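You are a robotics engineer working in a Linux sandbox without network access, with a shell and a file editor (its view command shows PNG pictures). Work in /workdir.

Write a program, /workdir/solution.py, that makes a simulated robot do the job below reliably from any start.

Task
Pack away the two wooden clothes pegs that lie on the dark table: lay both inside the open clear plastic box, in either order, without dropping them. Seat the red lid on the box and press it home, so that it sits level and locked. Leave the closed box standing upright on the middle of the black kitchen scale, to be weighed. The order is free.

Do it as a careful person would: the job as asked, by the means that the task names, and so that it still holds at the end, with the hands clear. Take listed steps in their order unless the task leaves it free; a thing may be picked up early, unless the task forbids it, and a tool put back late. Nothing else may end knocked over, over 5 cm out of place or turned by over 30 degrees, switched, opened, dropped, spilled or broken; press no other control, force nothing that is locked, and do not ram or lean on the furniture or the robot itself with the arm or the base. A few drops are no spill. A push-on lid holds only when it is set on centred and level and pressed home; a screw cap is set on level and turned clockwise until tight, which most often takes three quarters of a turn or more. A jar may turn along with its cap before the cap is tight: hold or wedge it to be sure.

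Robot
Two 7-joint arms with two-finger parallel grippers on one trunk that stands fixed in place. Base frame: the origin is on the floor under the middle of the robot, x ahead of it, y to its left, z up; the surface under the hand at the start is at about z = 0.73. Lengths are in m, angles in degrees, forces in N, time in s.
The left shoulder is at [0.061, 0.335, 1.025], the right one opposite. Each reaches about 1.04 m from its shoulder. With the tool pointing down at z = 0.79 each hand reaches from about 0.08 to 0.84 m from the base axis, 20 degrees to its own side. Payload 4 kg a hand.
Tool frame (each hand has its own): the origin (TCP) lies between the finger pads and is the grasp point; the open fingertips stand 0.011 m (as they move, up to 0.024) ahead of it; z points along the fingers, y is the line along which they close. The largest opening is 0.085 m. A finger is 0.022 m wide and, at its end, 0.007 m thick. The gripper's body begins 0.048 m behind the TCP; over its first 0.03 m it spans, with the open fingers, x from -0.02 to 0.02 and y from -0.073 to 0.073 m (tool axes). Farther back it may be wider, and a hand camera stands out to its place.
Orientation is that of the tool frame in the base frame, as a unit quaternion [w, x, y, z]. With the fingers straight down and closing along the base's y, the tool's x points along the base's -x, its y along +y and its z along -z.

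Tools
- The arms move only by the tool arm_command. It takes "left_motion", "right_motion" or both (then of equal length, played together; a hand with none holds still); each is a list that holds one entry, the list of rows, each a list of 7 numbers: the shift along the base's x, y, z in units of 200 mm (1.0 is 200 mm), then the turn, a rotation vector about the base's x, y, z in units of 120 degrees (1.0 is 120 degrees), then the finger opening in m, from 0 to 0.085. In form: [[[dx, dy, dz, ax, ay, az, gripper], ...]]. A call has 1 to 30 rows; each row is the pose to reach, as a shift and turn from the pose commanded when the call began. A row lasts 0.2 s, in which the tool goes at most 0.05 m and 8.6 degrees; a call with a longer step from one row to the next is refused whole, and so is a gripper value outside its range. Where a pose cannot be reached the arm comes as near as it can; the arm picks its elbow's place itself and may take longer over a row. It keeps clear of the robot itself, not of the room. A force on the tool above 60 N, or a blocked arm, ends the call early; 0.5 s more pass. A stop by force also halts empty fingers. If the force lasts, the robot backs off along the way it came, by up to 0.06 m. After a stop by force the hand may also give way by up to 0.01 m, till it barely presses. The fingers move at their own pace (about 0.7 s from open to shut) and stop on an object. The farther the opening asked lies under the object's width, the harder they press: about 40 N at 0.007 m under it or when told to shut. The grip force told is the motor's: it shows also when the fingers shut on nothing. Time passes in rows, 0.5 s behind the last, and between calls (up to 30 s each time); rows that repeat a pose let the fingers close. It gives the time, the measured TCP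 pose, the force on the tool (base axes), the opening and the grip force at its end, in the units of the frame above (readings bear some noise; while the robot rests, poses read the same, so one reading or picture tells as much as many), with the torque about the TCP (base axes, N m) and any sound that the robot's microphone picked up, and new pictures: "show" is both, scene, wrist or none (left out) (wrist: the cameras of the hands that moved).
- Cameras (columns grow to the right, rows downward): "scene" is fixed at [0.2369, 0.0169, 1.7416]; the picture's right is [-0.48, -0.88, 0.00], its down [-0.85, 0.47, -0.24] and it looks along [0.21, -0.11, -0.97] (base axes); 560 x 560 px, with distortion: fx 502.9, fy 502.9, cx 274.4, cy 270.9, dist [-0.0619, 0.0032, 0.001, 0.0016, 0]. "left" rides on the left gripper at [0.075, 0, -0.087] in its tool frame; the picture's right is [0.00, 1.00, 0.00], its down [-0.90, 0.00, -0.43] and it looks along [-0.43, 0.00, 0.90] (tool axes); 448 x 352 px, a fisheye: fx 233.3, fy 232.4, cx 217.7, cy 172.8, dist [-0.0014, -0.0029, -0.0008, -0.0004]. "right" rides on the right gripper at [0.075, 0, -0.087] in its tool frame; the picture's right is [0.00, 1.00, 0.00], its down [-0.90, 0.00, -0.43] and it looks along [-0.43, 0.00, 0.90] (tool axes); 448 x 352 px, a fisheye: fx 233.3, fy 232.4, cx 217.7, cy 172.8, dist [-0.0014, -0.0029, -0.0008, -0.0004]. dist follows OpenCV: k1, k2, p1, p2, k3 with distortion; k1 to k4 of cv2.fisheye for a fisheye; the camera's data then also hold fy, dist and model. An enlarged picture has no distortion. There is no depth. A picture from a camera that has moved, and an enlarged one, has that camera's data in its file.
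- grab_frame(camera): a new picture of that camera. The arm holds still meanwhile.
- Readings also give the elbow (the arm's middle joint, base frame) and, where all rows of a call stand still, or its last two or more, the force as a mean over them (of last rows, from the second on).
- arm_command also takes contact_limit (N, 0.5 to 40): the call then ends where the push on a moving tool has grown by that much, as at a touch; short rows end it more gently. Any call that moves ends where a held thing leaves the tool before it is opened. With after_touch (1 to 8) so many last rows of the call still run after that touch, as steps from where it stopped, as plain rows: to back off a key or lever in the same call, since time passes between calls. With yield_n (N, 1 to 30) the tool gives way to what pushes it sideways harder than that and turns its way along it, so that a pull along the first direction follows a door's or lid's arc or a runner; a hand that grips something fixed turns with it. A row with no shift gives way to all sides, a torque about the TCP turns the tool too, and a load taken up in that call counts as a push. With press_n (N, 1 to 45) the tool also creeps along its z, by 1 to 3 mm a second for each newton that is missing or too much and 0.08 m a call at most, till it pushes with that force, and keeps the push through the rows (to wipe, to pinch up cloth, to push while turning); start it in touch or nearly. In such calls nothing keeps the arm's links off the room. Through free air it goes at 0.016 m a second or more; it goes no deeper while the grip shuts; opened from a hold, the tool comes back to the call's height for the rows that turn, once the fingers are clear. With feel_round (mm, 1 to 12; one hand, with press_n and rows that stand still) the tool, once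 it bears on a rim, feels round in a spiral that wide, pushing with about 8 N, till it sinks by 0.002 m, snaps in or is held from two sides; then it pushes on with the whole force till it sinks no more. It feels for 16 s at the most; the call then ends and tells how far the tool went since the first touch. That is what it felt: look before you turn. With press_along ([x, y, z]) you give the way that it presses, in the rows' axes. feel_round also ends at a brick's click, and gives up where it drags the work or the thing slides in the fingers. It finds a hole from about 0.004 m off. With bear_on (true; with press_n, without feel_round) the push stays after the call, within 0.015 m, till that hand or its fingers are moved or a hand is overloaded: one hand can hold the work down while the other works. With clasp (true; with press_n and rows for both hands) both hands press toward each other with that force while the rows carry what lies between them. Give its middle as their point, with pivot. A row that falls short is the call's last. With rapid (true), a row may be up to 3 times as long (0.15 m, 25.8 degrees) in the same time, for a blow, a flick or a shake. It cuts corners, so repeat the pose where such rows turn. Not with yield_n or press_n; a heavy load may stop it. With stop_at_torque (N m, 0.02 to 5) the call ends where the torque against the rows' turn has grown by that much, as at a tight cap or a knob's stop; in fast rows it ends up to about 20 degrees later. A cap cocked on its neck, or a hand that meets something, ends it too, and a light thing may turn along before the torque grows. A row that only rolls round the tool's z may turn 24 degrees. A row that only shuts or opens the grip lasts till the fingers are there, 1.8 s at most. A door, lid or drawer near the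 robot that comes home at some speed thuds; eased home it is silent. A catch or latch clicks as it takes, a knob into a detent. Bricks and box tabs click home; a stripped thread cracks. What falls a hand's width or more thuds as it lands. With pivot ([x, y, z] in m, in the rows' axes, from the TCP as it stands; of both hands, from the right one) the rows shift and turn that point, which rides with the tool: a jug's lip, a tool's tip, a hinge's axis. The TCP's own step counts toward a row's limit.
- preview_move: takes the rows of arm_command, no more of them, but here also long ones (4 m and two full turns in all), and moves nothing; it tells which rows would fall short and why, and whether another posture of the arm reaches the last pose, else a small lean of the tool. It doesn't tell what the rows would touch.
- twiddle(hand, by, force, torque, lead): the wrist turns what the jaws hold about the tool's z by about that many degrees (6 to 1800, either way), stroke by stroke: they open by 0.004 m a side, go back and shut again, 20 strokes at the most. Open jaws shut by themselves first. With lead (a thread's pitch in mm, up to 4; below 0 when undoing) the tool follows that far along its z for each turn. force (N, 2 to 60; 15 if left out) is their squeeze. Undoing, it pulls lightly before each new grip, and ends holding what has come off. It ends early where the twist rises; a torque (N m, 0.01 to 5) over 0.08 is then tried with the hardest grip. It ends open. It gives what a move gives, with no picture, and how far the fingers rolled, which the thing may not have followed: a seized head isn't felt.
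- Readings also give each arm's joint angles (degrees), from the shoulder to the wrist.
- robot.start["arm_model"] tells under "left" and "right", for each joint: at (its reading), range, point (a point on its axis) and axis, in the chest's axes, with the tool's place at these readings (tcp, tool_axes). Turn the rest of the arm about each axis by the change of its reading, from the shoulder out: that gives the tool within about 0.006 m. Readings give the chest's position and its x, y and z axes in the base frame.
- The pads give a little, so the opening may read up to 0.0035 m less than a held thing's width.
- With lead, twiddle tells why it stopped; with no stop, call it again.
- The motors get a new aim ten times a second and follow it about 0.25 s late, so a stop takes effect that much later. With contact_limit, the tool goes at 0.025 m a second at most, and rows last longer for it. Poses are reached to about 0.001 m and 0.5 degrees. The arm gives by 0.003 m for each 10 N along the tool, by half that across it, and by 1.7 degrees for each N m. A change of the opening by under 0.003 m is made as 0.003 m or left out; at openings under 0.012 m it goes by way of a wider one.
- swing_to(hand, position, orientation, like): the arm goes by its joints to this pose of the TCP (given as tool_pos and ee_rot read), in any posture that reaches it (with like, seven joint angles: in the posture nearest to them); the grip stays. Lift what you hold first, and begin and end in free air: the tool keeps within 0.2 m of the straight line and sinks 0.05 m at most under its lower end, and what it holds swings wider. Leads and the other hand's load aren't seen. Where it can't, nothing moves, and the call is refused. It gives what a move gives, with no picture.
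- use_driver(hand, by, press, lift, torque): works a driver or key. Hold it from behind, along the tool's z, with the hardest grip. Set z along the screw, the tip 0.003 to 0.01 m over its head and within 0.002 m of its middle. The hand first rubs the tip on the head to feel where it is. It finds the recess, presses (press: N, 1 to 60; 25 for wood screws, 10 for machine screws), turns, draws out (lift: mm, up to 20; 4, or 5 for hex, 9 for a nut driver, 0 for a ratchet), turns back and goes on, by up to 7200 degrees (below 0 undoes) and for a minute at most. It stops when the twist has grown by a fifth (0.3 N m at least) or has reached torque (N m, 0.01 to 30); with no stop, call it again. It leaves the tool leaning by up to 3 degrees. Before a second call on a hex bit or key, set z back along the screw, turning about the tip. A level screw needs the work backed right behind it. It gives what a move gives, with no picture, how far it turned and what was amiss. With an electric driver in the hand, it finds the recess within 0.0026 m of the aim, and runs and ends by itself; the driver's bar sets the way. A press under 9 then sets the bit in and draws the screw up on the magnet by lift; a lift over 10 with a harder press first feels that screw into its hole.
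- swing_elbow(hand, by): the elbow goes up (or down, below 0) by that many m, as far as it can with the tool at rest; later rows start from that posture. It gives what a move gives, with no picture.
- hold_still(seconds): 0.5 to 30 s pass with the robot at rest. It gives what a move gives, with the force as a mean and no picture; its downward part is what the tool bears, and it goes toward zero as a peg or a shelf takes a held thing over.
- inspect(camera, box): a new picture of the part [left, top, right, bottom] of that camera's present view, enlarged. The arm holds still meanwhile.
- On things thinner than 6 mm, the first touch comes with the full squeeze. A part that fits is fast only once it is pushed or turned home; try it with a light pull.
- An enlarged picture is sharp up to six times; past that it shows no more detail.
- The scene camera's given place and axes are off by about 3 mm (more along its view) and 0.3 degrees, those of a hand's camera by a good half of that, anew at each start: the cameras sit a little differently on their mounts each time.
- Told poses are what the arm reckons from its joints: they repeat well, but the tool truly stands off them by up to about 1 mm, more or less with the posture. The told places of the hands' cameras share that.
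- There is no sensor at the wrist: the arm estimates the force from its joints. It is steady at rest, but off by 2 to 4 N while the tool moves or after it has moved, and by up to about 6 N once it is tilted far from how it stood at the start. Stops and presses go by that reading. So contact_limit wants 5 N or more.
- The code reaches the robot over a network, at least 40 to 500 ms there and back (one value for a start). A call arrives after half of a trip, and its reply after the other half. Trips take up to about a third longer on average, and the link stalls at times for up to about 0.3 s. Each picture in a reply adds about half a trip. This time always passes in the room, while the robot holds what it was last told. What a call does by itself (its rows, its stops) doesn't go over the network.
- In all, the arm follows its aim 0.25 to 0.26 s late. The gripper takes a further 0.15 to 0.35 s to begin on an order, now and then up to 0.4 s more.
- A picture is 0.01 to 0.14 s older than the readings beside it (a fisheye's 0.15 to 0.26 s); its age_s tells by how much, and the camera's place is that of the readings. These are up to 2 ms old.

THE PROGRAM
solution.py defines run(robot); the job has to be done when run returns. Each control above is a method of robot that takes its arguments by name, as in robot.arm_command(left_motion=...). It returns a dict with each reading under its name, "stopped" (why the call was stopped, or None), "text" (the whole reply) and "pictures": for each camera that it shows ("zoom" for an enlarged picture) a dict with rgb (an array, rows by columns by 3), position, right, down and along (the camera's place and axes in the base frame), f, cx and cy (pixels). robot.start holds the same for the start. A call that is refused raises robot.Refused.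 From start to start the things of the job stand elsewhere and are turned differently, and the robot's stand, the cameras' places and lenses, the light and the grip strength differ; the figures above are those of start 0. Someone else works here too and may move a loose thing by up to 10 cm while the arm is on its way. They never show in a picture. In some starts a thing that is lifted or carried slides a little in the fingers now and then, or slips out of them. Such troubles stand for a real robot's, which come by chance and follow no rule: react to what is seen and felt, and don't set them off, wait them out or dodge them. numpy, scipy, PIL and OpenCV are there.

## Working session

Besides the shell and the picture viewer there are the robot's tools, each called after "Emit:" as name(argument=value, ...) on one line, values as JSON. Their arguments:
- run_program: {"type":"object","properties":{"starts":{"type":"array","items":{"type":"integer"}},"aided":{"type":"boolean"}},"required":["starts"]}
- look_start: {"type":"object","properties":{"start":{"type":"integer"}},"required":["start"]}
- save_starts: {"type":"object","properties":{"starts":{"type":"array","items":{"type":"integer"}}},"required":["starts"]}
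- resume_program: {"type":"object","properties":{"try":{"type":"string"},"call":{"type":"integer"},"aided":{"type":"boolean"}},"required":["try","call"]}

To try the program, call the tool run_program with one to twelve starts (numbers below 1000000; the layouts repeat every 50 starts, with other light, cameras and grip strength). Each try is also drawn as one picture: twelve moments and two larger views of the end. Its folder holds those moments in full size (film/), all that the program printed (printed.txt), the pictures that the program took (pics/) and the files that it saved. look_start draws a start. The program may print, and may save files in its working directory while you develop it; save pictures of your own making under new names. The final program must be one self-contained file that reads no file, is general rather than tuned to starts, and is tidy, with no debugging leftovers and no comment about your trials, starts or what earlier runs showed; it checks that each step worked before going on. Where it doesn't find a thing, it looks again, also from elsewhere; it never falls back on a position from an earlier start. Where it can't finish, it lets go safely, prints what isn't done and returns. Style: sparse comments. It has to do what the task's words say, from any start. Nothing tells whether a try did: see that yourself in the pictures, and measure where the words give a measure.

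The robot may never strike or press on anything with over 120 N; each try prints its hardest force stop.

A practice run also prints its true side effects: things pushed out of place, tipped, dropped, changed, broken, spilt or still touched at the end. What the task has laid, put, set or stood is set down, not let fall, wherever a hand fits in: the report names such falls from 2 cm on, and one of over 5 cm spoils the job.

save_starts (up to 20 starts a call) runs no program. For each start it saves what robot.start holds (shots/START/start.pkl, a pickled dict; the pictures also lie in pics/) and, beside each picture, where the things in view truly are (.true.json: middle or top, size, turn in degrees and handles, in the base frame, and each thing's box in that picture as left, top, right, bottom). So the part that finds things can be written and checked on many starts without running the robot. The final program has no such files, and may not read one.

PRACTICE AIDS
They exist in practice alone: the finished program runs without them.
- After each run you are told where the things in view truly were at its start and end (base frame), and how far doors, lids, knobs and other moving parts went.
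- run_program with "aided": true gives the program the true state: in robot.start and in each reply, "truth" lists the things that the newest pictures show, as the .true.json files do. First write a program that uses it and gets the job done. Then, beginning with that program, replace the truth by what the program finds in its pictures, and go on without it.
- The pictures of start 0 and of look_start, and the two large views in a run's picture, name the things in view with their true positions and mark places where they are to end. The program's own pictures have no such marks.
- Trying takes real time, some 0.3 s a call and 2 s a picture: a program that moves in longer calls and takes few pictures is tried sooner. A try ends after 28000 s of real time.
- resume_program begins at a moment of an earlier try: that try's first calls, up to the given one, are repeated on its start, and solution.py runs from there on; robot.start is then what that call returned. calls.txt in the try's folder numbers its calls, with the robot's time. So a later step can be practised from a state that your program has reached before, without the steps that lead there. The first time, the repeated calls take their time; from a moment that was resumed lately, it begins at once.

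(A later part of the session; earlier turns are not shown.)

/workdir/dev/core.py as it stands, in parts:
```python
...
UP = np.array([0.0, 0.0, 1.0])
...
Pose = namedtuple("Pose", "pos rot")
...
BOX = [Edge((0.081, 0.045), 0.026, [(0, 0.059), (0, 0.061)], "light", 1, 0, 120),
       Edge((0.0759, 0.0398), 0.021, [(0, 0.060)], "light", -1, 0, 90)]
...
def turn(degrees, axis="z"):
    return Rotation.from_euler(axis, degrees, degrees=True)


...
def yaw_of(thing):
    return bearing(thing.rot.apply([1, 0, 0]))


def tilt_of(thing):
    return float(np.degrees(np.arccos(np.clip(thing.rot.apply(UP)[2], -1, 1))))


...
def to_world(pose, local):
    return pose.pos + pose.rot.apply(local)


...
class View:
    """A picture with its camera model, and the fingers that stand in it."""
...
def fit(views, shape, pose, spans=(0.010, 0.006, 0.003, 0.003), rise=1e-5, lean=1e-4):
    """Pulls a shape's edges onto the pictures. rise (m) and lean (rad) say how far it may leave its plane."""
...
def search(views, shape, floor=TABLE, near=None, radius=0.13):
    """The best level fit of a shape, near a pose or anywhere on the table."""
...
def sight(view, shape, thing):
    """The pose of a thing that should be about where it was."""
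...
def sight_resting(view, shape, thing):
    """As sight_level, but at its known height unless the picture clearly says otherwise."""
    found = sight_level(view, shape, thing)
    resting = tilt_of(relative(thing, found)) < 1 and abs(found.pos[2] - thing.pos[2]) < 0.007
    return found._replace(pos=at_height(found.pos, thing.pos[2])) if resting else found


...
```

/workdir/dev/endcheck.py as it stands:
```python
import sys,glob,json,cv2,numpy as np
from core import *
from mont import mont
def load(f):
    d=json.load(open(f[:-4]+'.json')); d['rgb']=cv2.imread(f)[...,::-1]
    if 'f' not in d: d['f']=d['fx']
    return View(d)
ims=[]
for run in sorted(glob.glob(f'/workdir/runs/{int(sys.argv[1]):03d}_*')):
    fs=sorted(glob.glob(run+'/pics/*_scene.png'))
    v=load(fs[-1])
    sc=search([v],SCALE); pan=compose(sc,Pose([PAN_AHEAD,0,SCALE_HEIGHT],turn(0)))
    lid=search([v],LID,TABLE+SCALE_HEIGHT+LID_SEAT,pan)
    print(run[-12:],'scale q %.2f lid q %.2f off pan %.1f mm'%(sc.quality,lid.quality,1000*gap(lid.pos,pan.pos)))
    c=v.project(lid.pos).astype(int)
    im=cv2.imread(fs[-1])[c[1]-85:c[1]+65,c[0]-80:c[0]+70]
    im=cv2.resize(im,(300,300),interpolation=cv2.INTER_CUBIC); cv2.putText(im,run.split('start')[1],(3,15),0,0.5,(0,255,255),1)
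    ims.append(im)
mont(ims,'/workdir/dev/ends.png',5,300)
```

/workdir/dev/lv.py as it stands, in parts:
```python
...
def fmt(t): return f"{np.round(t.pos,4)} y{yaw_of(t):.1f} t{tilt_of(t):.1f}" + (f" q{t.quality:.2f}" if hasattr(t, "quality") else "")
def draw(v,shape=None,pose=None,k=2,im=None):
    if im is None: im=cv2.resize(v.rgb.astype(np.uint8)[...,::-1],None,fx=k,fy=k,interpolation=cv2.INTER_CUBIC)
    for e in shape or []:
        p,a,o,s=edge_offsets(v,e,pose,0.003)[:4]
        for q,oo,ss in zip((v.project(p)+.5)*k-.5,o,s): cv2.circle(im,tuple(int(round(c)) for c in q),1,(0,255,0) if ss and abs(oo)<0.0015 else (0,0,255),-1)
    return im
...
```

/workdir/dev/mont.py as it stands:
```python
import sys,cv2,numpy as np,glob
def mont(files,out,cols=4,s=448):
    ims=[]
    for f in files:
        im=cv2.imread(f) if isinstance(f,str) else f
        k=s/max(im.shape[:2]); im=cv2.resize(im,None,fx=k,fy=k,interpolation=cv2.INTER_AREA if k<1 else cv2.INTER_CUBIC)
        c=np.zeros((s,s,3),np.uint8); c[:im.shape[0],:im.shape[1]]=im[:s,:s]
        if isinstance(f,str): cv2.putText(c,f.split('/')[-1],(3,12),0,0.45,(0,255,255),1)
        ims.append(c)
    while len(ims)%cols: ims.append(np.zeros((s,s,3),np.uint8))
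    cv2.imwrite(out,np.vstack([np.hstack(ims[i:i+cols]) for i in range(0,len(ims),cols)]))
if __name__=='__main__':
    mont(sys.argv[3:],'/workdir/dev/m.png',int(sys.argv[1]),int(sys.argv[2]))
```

```bash
cd /workdir/dev; python3 endcheck.py 41; for s in 23444 650128 412317 67809; do echo $s; ls ../runs/041_start$s/pics | grep png | tr '\n' ' ' | sed 's/.png//g'; echo; done; python3 mont.py 6 300 $(ls ../runs/041_start23444/pics/*_scene.png | sed -n 3,8p) $(ls ../runs/041_start650128/pics/*_scene.png | sed -n 2,7p) $(ls ../runs/041_start412317/pics/*_scene.png | sed -n 3,8p); sed -n 1,60p ../runs/041_start650128/calls.txt | tr '\n' ';'
```

```text
1_start10036 scale q 0.68 lid q 1.00 off pan 4.5 mm
1_start23444 scale q 0.64 lid q 0.97 off pan 1.2 mm
1_start35730 scale q 0.66 lid q 1.00 off pan 4.1 mm
_start412317 scale q 0.62 lid q 0.88 off pan 0.6 mm
1_start48133 scale q 0.56 lid q 1.00 off pan 1.3 mm
1_start51245 scale q 0.71 lid q 0.99 off pan 1.1 mm
_start650128 scale q 0.75 lid q 0.93 off pan 0.9 mm
1_start67809 scale q 0.60 lid q 0.99 off pan 1.4 mm
1_start72622 scale q 0.84 lid q 1.00 off pan 0.9 mm
1_start84506 scale q 0.75 lid q 1.00 off pan 1.7 mm
_start871240 scale q 0.75 lid q 1.00 off pan 2.0 mm
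1_start93008 scale q 0.73 lid q 1.00 off pan 1.8 mm
23444
000_left 000_right 000_scene 009_scene 013_left 017_left 023_right 027_right 030_scene 034_right 038_right 041_right 045_right 049_right 053_right 057_scene 061_right 065_right 068_right 072_right 076_right 079_right 084_right 093_scene 096_right 100_right 103_right 108_left 112_left 115_scene 118_right 121_right 125_right 128_right 132_right 135_right 140_right 150_right 152_scene 155_right 158_right 162_right 165_right 168_right 172_right 176_right 186_right 189_scene 192_left 195_left 198_left 202_left 205_left 211_left 216_left 219_left 224_left 230_scene 233_left 236_left 244_scene 
650128
000_left 000_right 000_scene 008_scene 012_left 016_left 021_right 026_right 030_scene 034_right 037_right 041_right 045_right 049_right 056_scene 060_right 063_right 067_right 070_right 074_right 077_right 082_right 093_scene 096_right 100_right 103_right 107_right 110_right 114_right 118_right 129_right 131_scene 134_right 137_right 141_right 144_right 147_right 151_right 161_scene 164_right 167_right 170_right 174_right 177_right 180_right 185_right 195_right 197_scene 200_left 203_left 206_left 209_left 213_left 219_left 223_left 227_left 231_left 238_scene 241_left 244_left 252_scene 
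412317
000_left 000_right 000_scene 007_scene 011_left 015_left 021_right 025_right 028_scene 032_right 035_right 039_right 043_right 047_right 051_right 056_right 065_scene 069_right 072_right 076_right 080_right 083_right 087_right 098_scene 101_right 105_right 108_right 112_right 115_right 119_scene 122_left 126_left 129_left 133_left 136_left 139_left 150_scene 153_right 156_right 160_right 163_right 166_right 170_right 174_right 184_right 187_scene 190_right 193_right 196_right 200_right 203_right 206_right 211_right 221_right 224_scene 227_left 230_left 233_left 236_left 240_left 246_left 250_left 254_left 258_left 265_scene 268_left 271_left 279_scene 
67809
000_left 000_right 000_scene 009_scene 013_left 017_left 023_right 027_right 031_scene 035_right 039_right 042_right 046_right 050_right 054_right 059_right 068_scene 072_left 077_right 081_right 084_right 088_right 091_right 095_right 100_right 110_right 113_scene 116_left 121_right 124_right 128_right 131_right 135_right 138_right 148_scene 151_left 156_right 159_right 162_right 166_right 169_right 172_right 177_right 187_right 189_scene 192_left 195_left 199_left 202_left 205_left 208_left 215_left 219_left 222_left 227_left 233_scene 236_right 239_right 247_scene 
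1 5.0 s arm_command;2 6.5 s arm_command;3 11.5 s arm_command;4 12.9 s arm_command;5 15.9 s swing_to;6 16.0 s grab_frame;7 26.8 s arm_command;8 27.9 s hold_still;9 27.9 s grab_frame;10 33.4 s arm_command;11 34.5 s hold_still;12 34.5 s grab_frame;13 38.5 s arm_command;14 42.5 s arm_command;15 43.5 s hold_still;16 43.6 s grab_frame;17 48.9 s arm_command;18 49.9 s hold_still;19 50.0 s grab_frame;20 55.6 s arm_command;21 58.2 s swing_to;22 58.3 s grab_frame;23 63.7 s arm_command;24 64.8 s hold_still;25 64.8 s grab_frame;26 66.7 s arm_command;27 67.7 s hold_still;28 67.8 s grab_frame;29 69.6 s arm_command;30 70.6 s hold_still;31 70.7 s grab_frame;32 75.4 s arm_command;33 76.5 s hold_still;34 76.5 s grab_frame;35 80.4 s arm_command;36 81.5 s hold_still;37 81.6 s grab_frame;38 86.7 s arm_command;39 87.9 s arm_command;40 90.9 s arm_command;41 96.5 s swing_to;42 96.5 s grab_frame;43 101.3 s arm_command;44 102.3 s hold_still;45 102.4 s grab_frame;46 104.2 s arm_command;47 105.3 s hold_still;48 105.3 s grab_frame;49 107.2 s arm_command;50 108.2 s hold_still;51 108.3 s grab_frame;52 112.2 s arm_command;53 113.2 s hold_still;54 113.3 s grab_frame;55 117.2 s arm_command;56 118.3 s hold_still;57 118.4 s grab_frame;58 121.6 s arm_command;59 122.6 s hold_still;60 122.7 s grab_frame;
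```

View /workdir/dev/ends.png

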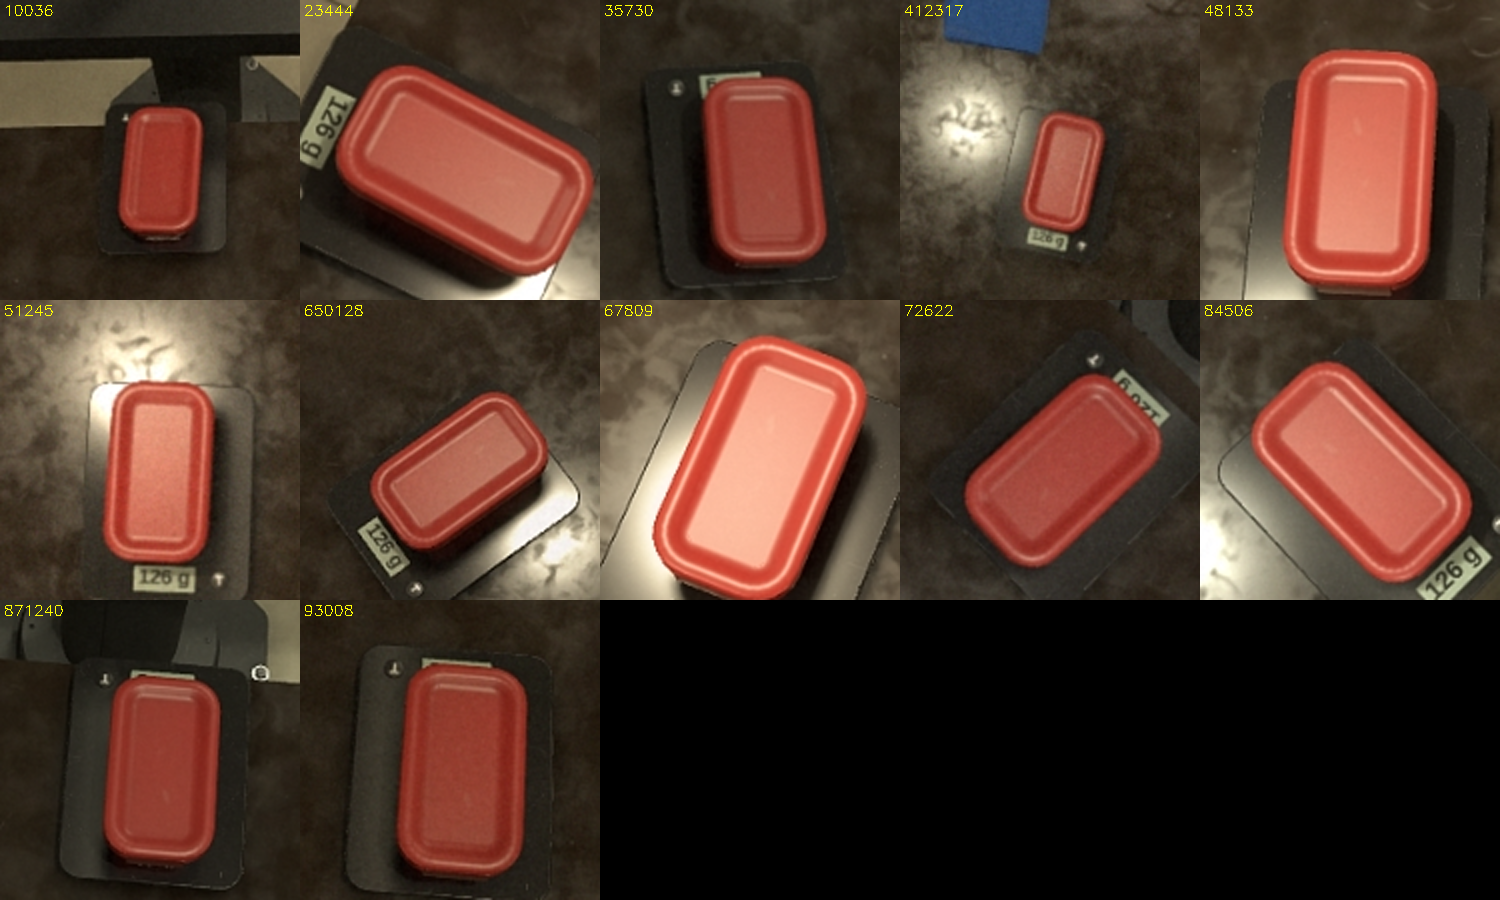

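View /workdir/dev/m.png

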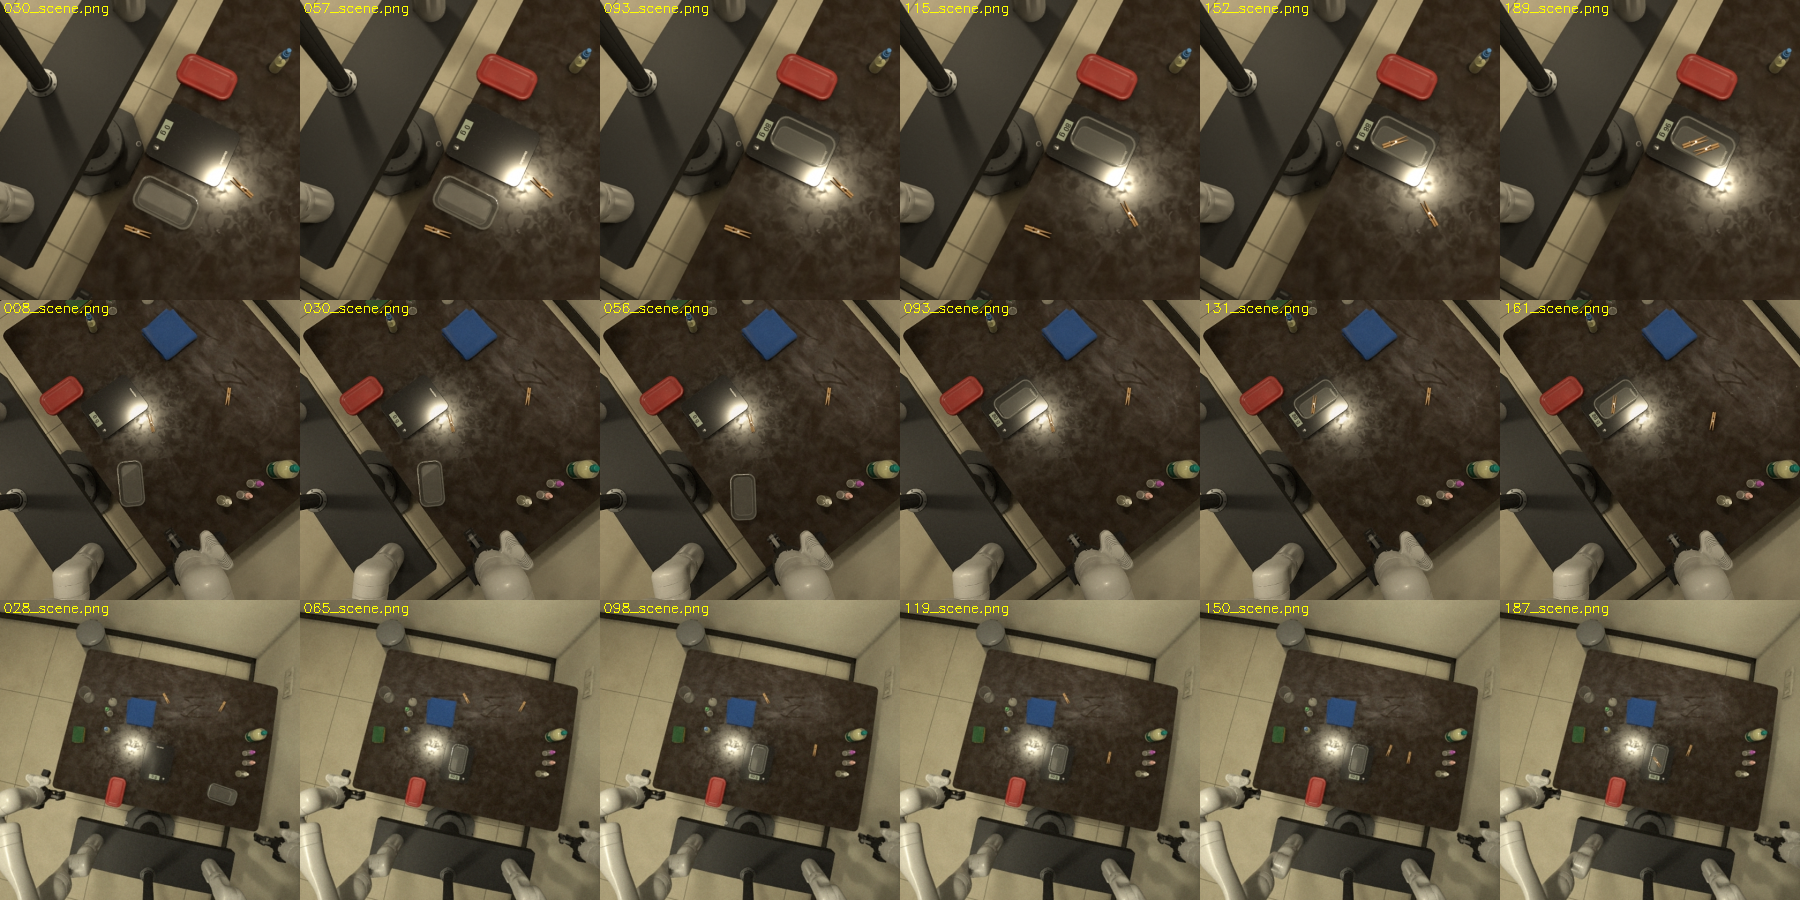

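```bash
cd /workdir/dev; R=../runs/041_start650128/pics; Q=../runs/041_start23444/pics; python3 mont.py 4 448 $R/041_right.png $R/045_right.png $R/049_right.png $R/070_right.png $Q/045_right.png $Q/049_right.png $Q/053_right.png $Q/079_right.png; for f in $R/041_right $R/045_right $R/049_right $Q/045_right $Q/049_right $Q/053_right; do python3 -c "
import json,sys;d=json.load(open('$f.json'));print('$f'[-9:],d['position'],d['along'],d['right'])"; done; ls ../runs/041_start650128/film
```

```text
041_right [0.314, -0.0709, 1.0775] [-0.3868, -0.1868, -0.9031] [0.4324, -0.9017, 0.0013]
045_right [0.426, -0.1601, 0.9994] [-0.2818, 0.0446, -0.9585] [-0.5134, -0.8509, 0.1113]
049_right [0.427, -0.1577, 0.9246] [-0.2876, 0.0372, -0.957] [-0.5069, -0.8538, 0.1191]
045_right [0.4838, -0.0991, 0.9885] [-0.4241, -0.1021, -0.8999] [-0.0025, -0.9935, 0.114]
049_right [0.485, -0.0968, 0.9121] [-0.431, -0.1091, -0.8957] [0.0067, -0.993, 0.1177]
053_right [0.484, -0.1052, 0.89] [-0.425, -0.0085, -0.9051] [0.0091, -1.0, 0.0051]
00_0s.png
01_27s.png
02_49s.png
03_75s.png
04_97s.png
05_125s.png
06_147s.png
07_185s.png
08_225s.png
09_291s.png
10_352s.png
11_380s.png
```

View /workdir/dev/m.png

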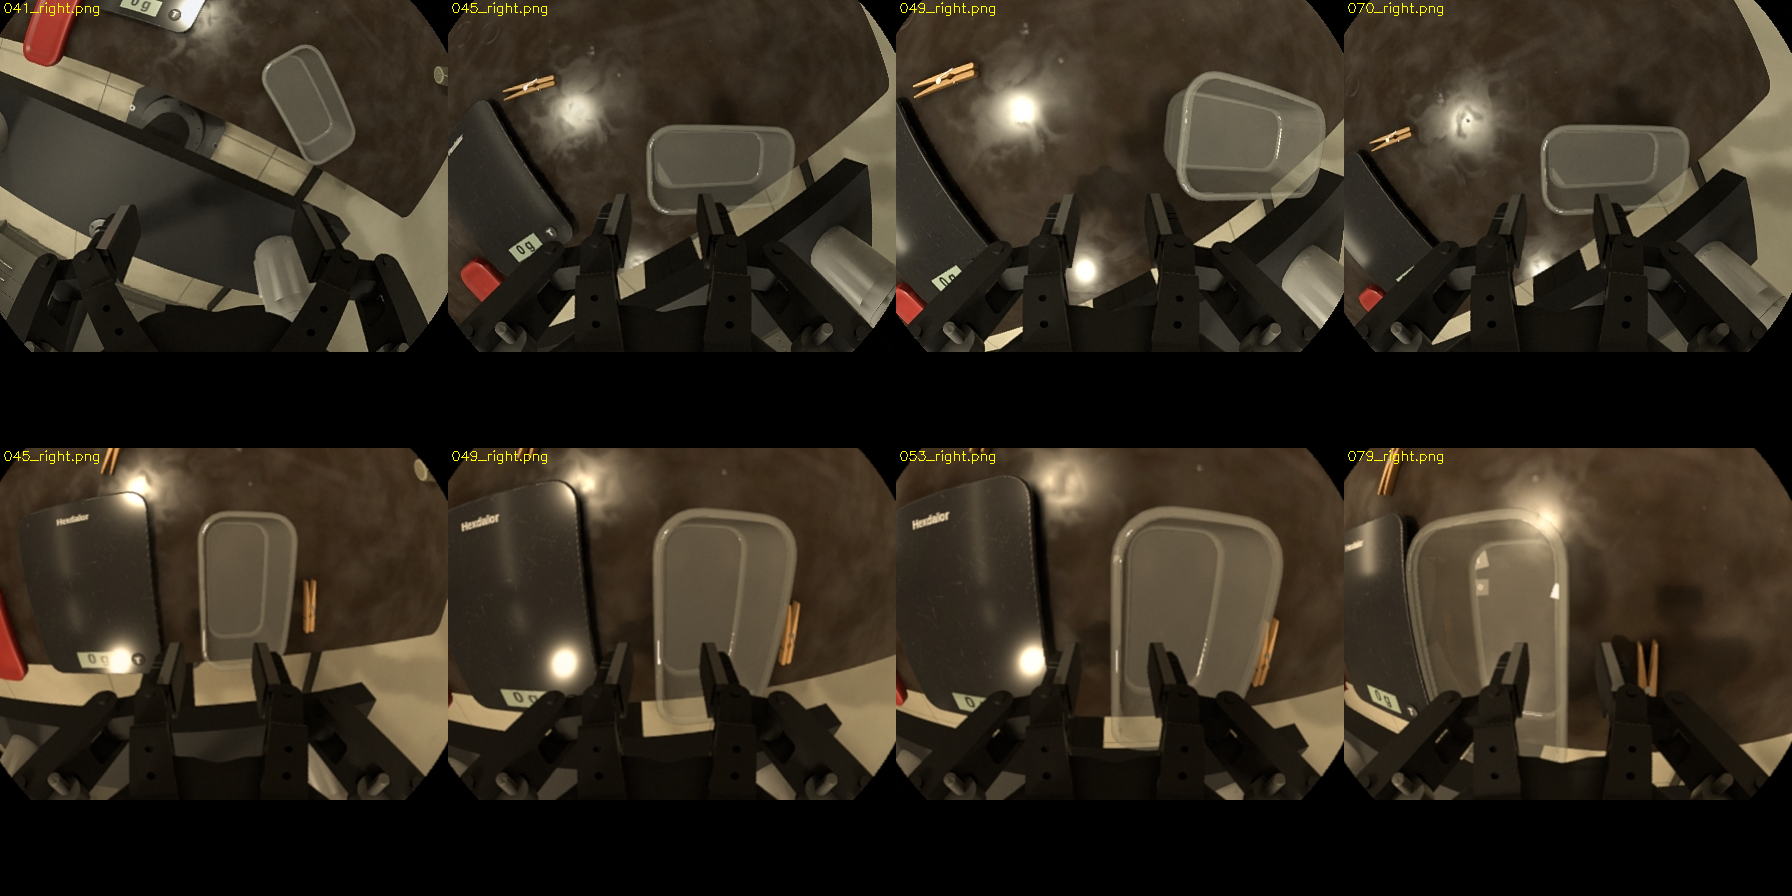

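```bash
cd /workdir/dev; cat lv.py; cat debug.py; cat ../runs/041_start650128/pics/049_right.json
```

```text
import pickle,sys,glob
from core import *
from mont import mont
np.set_printoptions(precision=4,suppress=True,linewidth=200)
def rundir(r): r=str(r).split('/'); return glob.glob(f'/workdir/runs/{int(r[0]):03d}_start'+(r[1] if len(r)>1 else '*'))[0]
def lv(r,n):
    p,t,o,T=pickle.load(open(f'{rundir(r)}/v{int(n):02d}.pkl','rb'))
    v=View(p,None if t is None else Pose(t[0],Rotation.from_quat(t[1])),o); v.T=T; v.n=n
    return v
def fmt(t): return f"{np.round(t.pos,4)} y{yaw_of(t):.1f} t{tilt_of(t):.1f}" + (f" q{t.quality:.2f}" if hasattr(t, "quality") else "")
def draw(v,shape=None,pose=None,k=2,im=None):
    if im is None: im=cv2.resize(v.rgb.astype(np.uint8)[...,::-1],None,fx=k,fy=k,interpolation=cv2.INTER_CUBIC)
    for e in shape or []:
        p,a,o,s=edge_offsets(v,e,pose,0.003)[:4]
        for q,oo,ss in zip((v.project(p)+.5)*k-.5,o,s): cv2.circle(im,tuple(int(round(c)) for c in q),1,(0,255,0) if ss and abs(oo)<0.0015 else (0,0,255),-1)
    return im
if __name__=='__main__':
    ims=[]
    for a in sys.argv[3:]:
        r,ns=a.split(':')
        for n in ns.split(','):
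            im=draw(lv(r,n)); cv2.putText(im,f'{r}:{n}',(5,30),0,1,(0,255,255),2); ims.append(im)
    mont(ims,'/workdir/dev/m.png',int(sys.argv[1]),int(sys.argv[2]))


# ---- dev only
import pickle, time, traceback
np.set_printoptions(precision=4, suppress=True, linewidth=200)
LOG = open("log.txt", "w")
STATE = {"n": 0, "v": 0, "truth": []}
def log(*a): print(*a, file=LOG, flush=True)
def fmt(t):
    if t is None: return "None"
    return f"{np.round(t.pos,4)} y{yaw_of(t):.1f} t{tilt_of(t):.1f}" + (f" q{t.quality:.2f}" if hasattr(t, "quality") else "")
class Spy:
    def __init__(s, robot): s._r = robot; s.start = robot.start; s.Refused = robot.Refused
    def __getattr__(s, name):
        def call(**kw):
            r = getattr(s._r, name)(**kw); STATE["n"] += 1
            if name == "arm_command":
                h = "left" if "left_motion" in kw else "right"
                extra = [l.replace("the force on the tool changed by as much as was asked; the commanded pose now lies on the row's line, as far along as", "TOUCH")[:150] for l in r["text"].split("\n") if not l.startswith(("left_", "right_", "chest", "time_s", "left joints", "right joints"))]
                e = Rotation.from_quat(np.roll(r[h + "_ee_rot"], -1)).as_euler("ZYX", degrees=True)
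                log(f"  #{STATE['n']} t{r['time_s']} {h[0]} n{len(kw[h+'_motion'][0])} {r[h+'_tool_pos']} [{e[0]:.1f} {-e[1]:.1f} {wrap(e[2]-180):.1f}] F{np.round(r[h+'_force']).astype(int)} w{r[h+'_width']} J{np.round(r[h+'_joint angles']).astype(int)} E{np.round(r[h+'_elbow'],2)}", *extra)
            if name == "swing_to":
                h = kw["hand"]; log(f"  #{STATE['n']} t{r['time_s']} {h[0]} elbow {r[h+'_tool_pos']} J{np.round(r[h+'_joint angles']).astype(int)} E{np.round(r[h+'_elbow'],2)}", r["stopped"])
            t = r.get("truth")
            if t and name == "grab_frame":
                t = t.get("things", t) if isinstance(t, dict) else t
                STATE["truth"] = t
                log("     TRUE", *[f"{x['name'][-3:]}{x['centre']} y{x['yaw']} t{x['tilt']}" for x in t if x["name"] in ("lid", "kit box", "clothes peg")])
            return r
        return call
_vi = View.__init__
def _init(s, picture, tool=None, opening=0.0):
    _vi(s, picture, tool, opening); s.n = STATE["v"]; STATE["v"] += 1
    pickle.dump((picture, None if tool is None else (tool.pos, tool.rot.as_quat()), opening, STATE["truth"]), open(f"v{s.n:02d}.pkl", "wb")); STATE["last"] = s
View.__init__ = _init
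NAMES = {id(BOX): "box", id(LID): "lid", id(SCALE): "scale", id(PEG): "peg"}
def _wrap(name, before=None, after=None):
    f = getattr(Job, name)
    def g(s, *a, **k):
        if before: before(s, *a, **k)
        r = f(s, *a, **k)
        if after: after(s, r, *a, **k)
        return r
    g.__name__ = name
    setattr(Job, name, g)
_sight, _sl = sight, sight_level
def sight(v, sh, t):
    try: r = _sight(v, sh, t)
    except Setback:
        log(f"   sight v{v.n} {NAMES[id(sh)]} FAILED from {fmt(t)}"); raise
    log(f"   sight v{v.n} {NAMES[id(sh)]} {fmt(r)}"); return r
def sight_level(v, sh, t):
    r = _sl(v, sh, t)
    if sh: log(f"      => {fmt(r)}")
    return r
_td = Arm.touch_down
def _td2(s, p):
    r = _td(s, p); log(f"   touch {r*1e3:.1f} z={s.pose.pos[2]}"); return r
Arm.touch_down = _td2
_wrap("take_stock", None, lambda s, r, vs: log(f" stock v{vs[-1].n} miss={r} scale {fmt(s.scale)} box {fmt(s.box)} lid {fmt(s.lid)} pegs", [fmt(p) for p in s.pegs], "packed", s.packed))
_wrap("cheapest", None, lambda s, r, *a: log(f"  plan {r.arm.name} cost {r.cost:.2f} hold {r.hold.pos} {r.hold.rot.as_euler('ZYX',degrees=True).round()} open {r.opening} goal {fmt(r.goal)}"))
_wrap("calibrate", None, lambda s, r: log("  calib", *[a.camera_shift for a in s.arms], s.scene_shift))
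_wrap("next_step", None, lambda s, r: log("STEP", r and r.__name__))
_wrap("recover", lambda s: log("SETBACK", traceback.format_exc().strip().split("\n")[-1]))
_wa = box_load
def box_load(v, b):
    r = _wa(v, b); log(f"   load v{v.n} {r[0]:.2f}"); return r
def _cl(s, r, t):
    c = s.clutter; n = STATE["v"] - 1
    pickle.dump([(k.pos, k.rot.as_quat(), NAMES[id(sh)]) for k, sh in s.known()] + [s.scene.n], open(f"k{n:02d}.pkl", "wb")); log(f"   around v{n}")
_wrap("look_around", None, _cl)
_wrap("cheapest", None, lambda s, r, p, sh, t: log(f"  clash {s.clash(sh, t, sweep(sh, t, r)):.2f} room {s.clutter.room(sweep(sh, t, r)).min():.3f}"))
MAX_SETBACKS = 5
_run = run
def run(robot):
    t0 = time.process_time()
    try: _run(Spy(robot))
    except Exception: log(traceback.format_exc()); print(traceback.format_exc()[-100:])
    log("cpu", time.process_time() - t0)
{"position": [0.427, -0.1577, 0.9246], "right": [-0.5069, -0.8538, 0.1191], "down": [-0.8126, 0.5193, 0.2644], "along": [-0.2876, 0.0372, -0.957], "f": 233.3, "cx": 217.7, "cy": 172.8, "fy": 232.4, "dist": [-0.0014, -0.0029, -0.0008, -0.0004], "model": "fisheye", "age_s": 0.173}
```

```bash
cd /workdir/dev; cat > rp.py <<'EOF'
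import json,glob,cv2,numpy as np
from core import *
from lv import fmt,draw
from mont import mont
A=np.array([[0,1,0],[-0.9026,0,-0.4305],[-0.4305,0,0.9026]])
def load(f,opening=0.038):
    d=json.load(open(f+'.json')); d['rgb']=cv2.imread(f+'.png')[...,::-1]
    if 'scene' in f: return View(d)
    W=np.array([d['right'],d['down'],d['along']])
    R=Rotation.from_matrix(W.T@A)
    return View(d,Pose(np.array(d['position'])-R.apply([0.075,0,-0.087]),R),opening)
if __name__=='__main__':
    ims=[]
    for run,box,ns in (('041_start650128',Pose(np.array([0.331,-0.205,0.73]),turn(59)),('045','049')),('041_start23444',Pose(np.array([0.409,-0.149,0.73]),turn(0)),('045','049','053'))):
        rng=np.random.default_rng(0)
        for n in ns:
            for k in range(6):
                v=load(f'/workdir/runs/{run}/pics/{n}_right'); v.eye+=rng.normal(0,0.002,3)*(k>0)
                s=search([v],BOX,box.pos[2],box,0.025)
                fs=[fit([v],BOX[:1],g,rise=0.01,lean=0.1) for g in (box,s)]
                try: r=sight_resting(v,BOX,box); t=fmt(r)
                except Setback as e: t=str(e); r=None
                print(run,n,'search',fmt(s),'|',*map(fmt,fs),'=>',t)
                if r is not None and tilt_of(r)>3 and len(ims)<4: ims.append(draw(v,BOX[:1],r))
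    if ims: mont(ims,'m.png',2,800)
EOF
python3 rp.py
```

```text
041_start650128 045 search [ 0.3328 -0.2044  0.73  ] y59.3 t0.0 q0.74 | [ 0.3343 -0.205   0.7268] y59.4 t2.0 q0.99 [ 0.3346 -0.2047  0.7272] y59.4 t2.1 q0.98 => [ 0.3321 -0.2046  0.73  ] y59.7 t0.0 q0.99
041_start650128 045 search [ 0.333  -0.2053  0.73  ] y59.4 t0.0 q0.78 | [ 0.3349 -0.206   0.7279] y59.3 t2.2 q0.99 [ 0.3348 -0.2061  0.7275] y59.4 t2.2 q0.99 => [ 0.3324 -0.2057  0.73  ] y59.6 t0.0 q0.99
041_start650128 045 search [ 0.3353 -0.2027  0.73  ] y59.0 t0.0 q0.62 | [ 0.3371 -0.2031  0.7254] y59.4 t2.1 q0.98 [ 0.3372 -0.2029  0.7257] y59.3 t2.2 q0.98 => [ 0.3348 -0.2028  0.73  ] y59.7 t0.0 q0.97
041_start650128 045 search [ 0.3302 -0.2054  0.73  ] y59.2 t0.0 q0.77 | [ 0.3319 -0.2063  0.7268] y59.4 t2.1 q0.99 [ 0.3321 -0.2063  0.7269] y59.4 t2.3 q0.99 => [ 0.3296 -0.2059  0.73  ] y59.6 t0.0 q0.98
041_start650128 045 search [ 0.3282 -0.205   0.73  ] y59.0 t0.0 q0.66 | [ 0.3297 -0.2052  0.7245] y59.3 t2.0 q0.99 [ 0.3301 -0.2051  0.7248] y59.2 t2.3 q0.99 => [ 0.3275 -0.2051  0.73  ] y59.4 t0.0 q0.99
041_start650128 045 search [ 0.3313 -0.2056  0.73  ] y59.2 t0.0 q0.67 | [ 0.3331 -0.2061  0.7262] y59.4 t2.2 q0.99 [ 0.3334 -0.2062  0.7265] y59.4 t2.5 q0.99 => [ 0.3307 -0.2057  0.73  ] y59.7 t0.0 q0.99
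041_start650128 049 search [ 0.3299 -0.2173  0.73  ] y146.0 t0.0 q0.56 | [ 0.331 -0.205  0.73 ] y59.0 t0.0 q0.00 [ 0.3299 -0.2167  0.7295] y145.7 t0.5 q0.61 => [ 0.3299 -0.2174  0.73  ] y145.6 t0.0 q0.60
041_start650128 049 search [ 0.3326 -0.2189  0.73  ] y145.9 t0.0 q0.59 | [ 0.331 -0.205  0.73 ] y59.0 t0.0 q0.00 [ 0.3328 -0.2186  0.7295] y145.6 t0.1 q0.62 => [ 0.3325 -0.219   0.73  ] y145.9 t0.0 q0.61
041_start650128 049 search [ 0.3318 -0.2164  0.73  ] y146.0 t0.0 q0.53 | [ 0.331 -0.205  0.73 ] y59.0 t0.0 q0.00 [ 0.332  -0.2156  0.7289] y145.8 t0.8 q0.61 => [ 0.3317 -0.2172  0.73  ] y145.5 t0.0 q0.61
041_start650128 049 search [ 0.328  -0.2184  0.73  ] y145.9 t0.0 q0.56 | [ 0.331 -0.205  0.73 ] y59.0 t0.0 q0.00 [ 0.3283 -0.2179  0.7294] y145.7 t0.2 q0.60 => [ 0.328  -0.2185  0.73  ] y145.8 t0.0 q0.61
041_start650128 049 search [ 0.3279 -0.2175  0.73  ] y145.9 t0.0 q0.56 | [ 0.331 -0.205  0.73 ] y59.0 t0.0 q0.00 [ 0.3276 -0.2167  0.7296] y145.6 t0.9 q0.61 => [ 0.3278 -0.2179  0.73  ] y145.6 t0.0 q0.60
041_start650128 049 search [ 0.331  -0.2172  0.73  ] y145.8 t0.0 q0.57 | [ 0.331 -0.205  0.73 ] y59.0 t0.0 q0.00 [ 0.3306 -0.2169  0.7296] y145.7 t0.4 q0.61 => [ 0.331 -0.217  0.73 ] y145.7 t0.0 q0.60
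041_start23444 045 search [ 0.4104 -0.1496  0.73  ] y0.2 t0.0 q0.88 | [ 0.4108 -0.1524  0.7269] y0.5 t2.1 q0.99 [ 0.411  -0.1522  0.7272] y0.4 t2.1 q0.99 => [ 0.4106 -0.1505  0.73  ] y0.4 t0.0 q0.98
041_start23444 045 search [ 0.4107 -0.1509  0.73  ] y0.3 t0.0 q0.91 | [ 0.4111 -0.1535  0.7276] y0.5 t2.1 q0.99 [ 0.4114 -0.1528  0.728 ] y0.5 t1.6 q0.97 => [ 0.4109 -0.1516  0.73  ] y0.4 t0.0 q0.97
041_start23444 045 search [ 0.4129 -0.1472  0.73  ] y0.3 t0.0 q0.86 | [ 0.4137 -0.1501  0.7258] y0.4 t1.8 q0.99 [ 0.4137 -0.1499  0.7259] y0.5 t1.6 q0.98 => [ 0.4134 -0.1486  0.73  ] y0.3 t0.0 q0.98
041_start23444 045 search [ 0.4079 -0.1509  0.73  ] y0.3 t0.0 q0.90 | [ 0.4082 -0.154   0.727 ] y0.4 t2.4 q0.99 [ 0.4083 -0.1537  0.7271] y0.4 t2.1 q0.99 => [ 0.4081 -0.1517  0.73  ] y0.4 t0.0 q0.97
041_start23444 045 search [ 0.4056 -0.1495  0.73  ] y0.5 t0.0 q0.85 | [ 0.4064 -0.1526  0.7246] y0.6 t1.9 q0.99 [ 0.4065 -0.1524  0.7245] y0.5 t1.7 q0.99 => [ 0.406 -0.151  0.73 ] y0.4 t0.0 q0.98
041_start23444 045 search [ 0.4088 -0.1505  0.73  ] y0.3 t0.0 q0.88 | [ 0.4094 -0.1535  0.7263] y0.4 t2.2 q0.99 [ 0.4094 -0.1534  0.7263] y0.5 t2.1 q0.99 => [ 0.4092 -0.1515  0.73  ] y0.4 t0.0 q0.98
041_start23444 049 search [ 0.41   -0.1496  0.73  ] y0.3 t0.0 q0.71 | [ 0.4097 -0.1424  0.7357] y0.2 t6.1 q0.84 [ 0.4097 -0.1425  0.7355] y0.2 t6.1 q0.84 => [ 0.4097 -0.1424  0.7357] y0.2 t6.1 q0.84
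041_start23444 049 search [ 0.4128 -0.1509  0.73  ] y-179.9 t0.0 q0.72 | [ 0.4126 -0.1436  0.7364] y0.3 t6.3 q0.84 [ 0.4125 -0.1436  0.7364] y-179.7 t6.3 q0.84 => [ 0.4126 -0.1436  0.7364] y0.3 t6.3 q0.84
041_start23444 049 search [ 0.4117 -0.1492  0.73  ] y0.2 t0.0 q0.67 | [ 0.4116 -0.1421  0.7342] y0.2 t6.2 q0.82 [ 0.4116 -0.1421  0.7343] y0.2 t6.3 q0.83 => [ 0.4116 -0.1421  0.7343] y0.2 t6.3 q0.83
041_start23444 049 search [ 0.4081 -0.1505  0.73  ] y0.2 t0.0 q0.71 | [ 0.4081 -0.143   0.7362] y0.3 t6.5 q0.82 [ 0.408  -0.1431  0.7362] y0.3 t6.3 q0.84 => [ 0.408  -0.1431  0.7362] y0.3 t6.3 q0.84
041_start23444 049 search [ 0.4079 -0.15    0.73  ] y0.3 t0.0 q0.71 | [ 0.4077 -0.1427  0.7354] y0.2 t6.2 q0.84 [ 0.4078 -0.1429  0.7353] y0.4 t6.1 q0.85 => [ 0.4078 -0.1429  0.7353] y0.4 t6.1 q0.85
041_start23444 049 search [ 0.4111 -0.1492  0.73  ] y0.1 t0.0 q0.71 | [ 0.4108 -0.1421  0.7362] y0.3 t6.0 q0.84 [ 0.4109 -0.1419  0.7364] y0.2 t6.2 q0.84 => [ 0.4108 -0.1421  0.7362] y0.3 t6.0 q0.84
041_start23444 053 search [ 0.41   -0.1496  0.73  ] y0.3 t0.0 q0.79 | [ 0.41   -0.1505  0.729 ] y0.3 t0.7 q0.86 [ 0.4099 -0.1506  0.729 ] y0.2 t0.9 q0.84 => [ 0.41   -0.1497  0.73  ] y0.2 t0.0 q0.86
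041_start23444 053 search [ 0.4131 -0.1522  0.73  ] y0.2 t0.0 q0.77 | [ 0.413  -0.1532  0.7319] y0.2 t0.9 q0.83 [ 0.4129 -0.1532  0.7319] y0.2 t0.9 q0.83 => [ 0.413  -0.1522  0.73  ] y0.1 t0.0 q0.85
041_start23444 053 search [ 0.4127 -0.1481  0.73  ] y0.2 t0.0 q0.78 | [ 0.4127 -0.1489  0.7295] y0.2 t0.7 q0.84 [ 0.4126 -0.149   0.7295] y0.2 t0.8 q0.84 => [ 0.4127 -0.1481  0.73  ] y0.1 t0.0 q0.85
041_start23444 053 search [ 0.4096 -0.1468  0.73  ] y0.1 t0.0 q0.79 | [ 0.4092 -0.1478  0.7329] y0.2 t1.0 q0.85 [ 0.4091 -0.148   0.7328] y0.2 t1.2 q0.85 => [ 0.4094 -0.1468  0.73  ] y0.1 t0.0 q0.86
041_start23444 053 search [ 0.4137 -0.147   0.73  ] y0.2 t0.0 q0.76 | [ 0.4135 -0.148   0.7297] y0.2 t0.9 q0.84 [ 0.4135 -0.148   0.7297] y0.2 t0.9 q0.84 => [ 0.4136 -0.1471  0.73  ] y0.1 t0.0 q0.85
041_start23444 053 search [ 0.4077 -0.1497  0.73  ] y0.1 t0.0 q0.76 | [ 0.4075 -0.1506  0.7303] y0.2 t0.8 q0.85 [ 0.4077 -0.1502  0.7303] y0.2 t0.5 q0.85 => [ 0.4076 -0.1497  0.73  ] y0.2 t0.0 q0.86
```

```bash
cd /workdir/dev; cat > rp2.py <<'EOF'
from rp import *
v=load('/workdir/runs/041_start23444/pics/049_right')
box=Pose(np.array([0.4106,-0.1505,0.73]),turn(0.4))
f=sight(v,BOX,box); print(fmt(f))
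l1=fit([v],BOX[:1],Pose(f.pos,turn(yaw_of(f))),(0.005,0.003,0.003),rise=0.01); print(fmt(l1))
l2=fit([v],BOX[:1],box,(0.005,0.003,0.003),rise=0.01); print(fmt(l2))
top=to_world(f,[0,0,0.06]); l3=fit([v],BOX[:1],Pose(top-0.06*UP,turn(yaw_of(f))),(0.005,0.003,0.003),rise=0.01); print(fmt(l3))
mont([draw(v,BOX[:1],p,3)[100:900,500:1200] for p in (f,l1,l2)],'m.png',3,600)
EOF
python3 rp2.py; ls ../runs/039_start80/*.pkl | wc -l; ls -d ../runs/* | wc -l; grep -h -A1 "sight v" ../runs/039_start80/log.txt | head -30
```

```text
[ 0.4098 -0.1424  0.7356] y0.2 t6.1 q0.84
[ 0.41   -0.1411  0.7382] y-2.2 t0.0 q0.52
[ 0.41   -0.1497  0.7291] y0.2 t0.0 q0.81
[ 0.41   -0.1497  0.7292] y0.2 t0.0 q0.80
51
150
   sight v1 scale [ 0.5426 -0.0212  0.7267] y-0.1 t0.5 q0.84
      => [ 0.5426 -0.0213  0.7266] y-0.2 t0.0 q0.85
--
   sight v2 scale [ 0.5433 -0.0202  0.7274] y-0.0 t0.2 q0.82
      => [ 0.5435 -0.0202  0.7276] y-0.1 t0.0 q0.82
--
   sight v3 scale [ 0.5442 -0.0196  0.7295] y-0.3 t1.3 q0.81
      => [ 0.5442 -0.0196  0.7297] y-0.4 t0.0 q0.80
--
   sight v4 scale [ 0.5431 -0.0204  0.7295] y-0.4 t0.8 q0.79
      => [ 0.543  -0.0201  0.7295] y-0.1 t0.0 q0.77
--
   sight v9 box [ 0.4534 -0.3781  0.7293] y67.1 t0.3 q1.00
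      => [ 0.4537 -0.3782  0.7293] y67.1 t0.0 q1.00
--
   sight v10 box [ 0.4538 -0.3781  0.7294] y67.1 t0.3 q1.00
      => [ 0.4541 -0.3782  0.7295] y67.2 t0.0 q1.00
--
   sight v11 box [ 0.4537 -0.3783  0.7297] y67.2 t0.3 q0.99
      => [ 0.4538 -0.3784  0.7299] y67.2 t0.0 q0.95
--
   sight v12 box [ 0.5608 -0.0207  0.7677] y-0.6 t0.3 q0.69
      => [ 0.5606 -0.0204  0.7676] y-0.5 t0.0 q0.68
--
   sight v17 peg [ 0.7095 -0.1848  0.73  ] y-22.6 t0.0 q0.97
      => [ 0.7095 -0.1848  0.73  ] y-22.6 t0.0 q0.97
--
   sight v18 peg [ 0.708  -0.1842  0.73  ] y-22.1 t0.0 q0.94
      => [ 0.708  -0.1842  0.73  ] y-22.1 t0.0 q0.94
--
```

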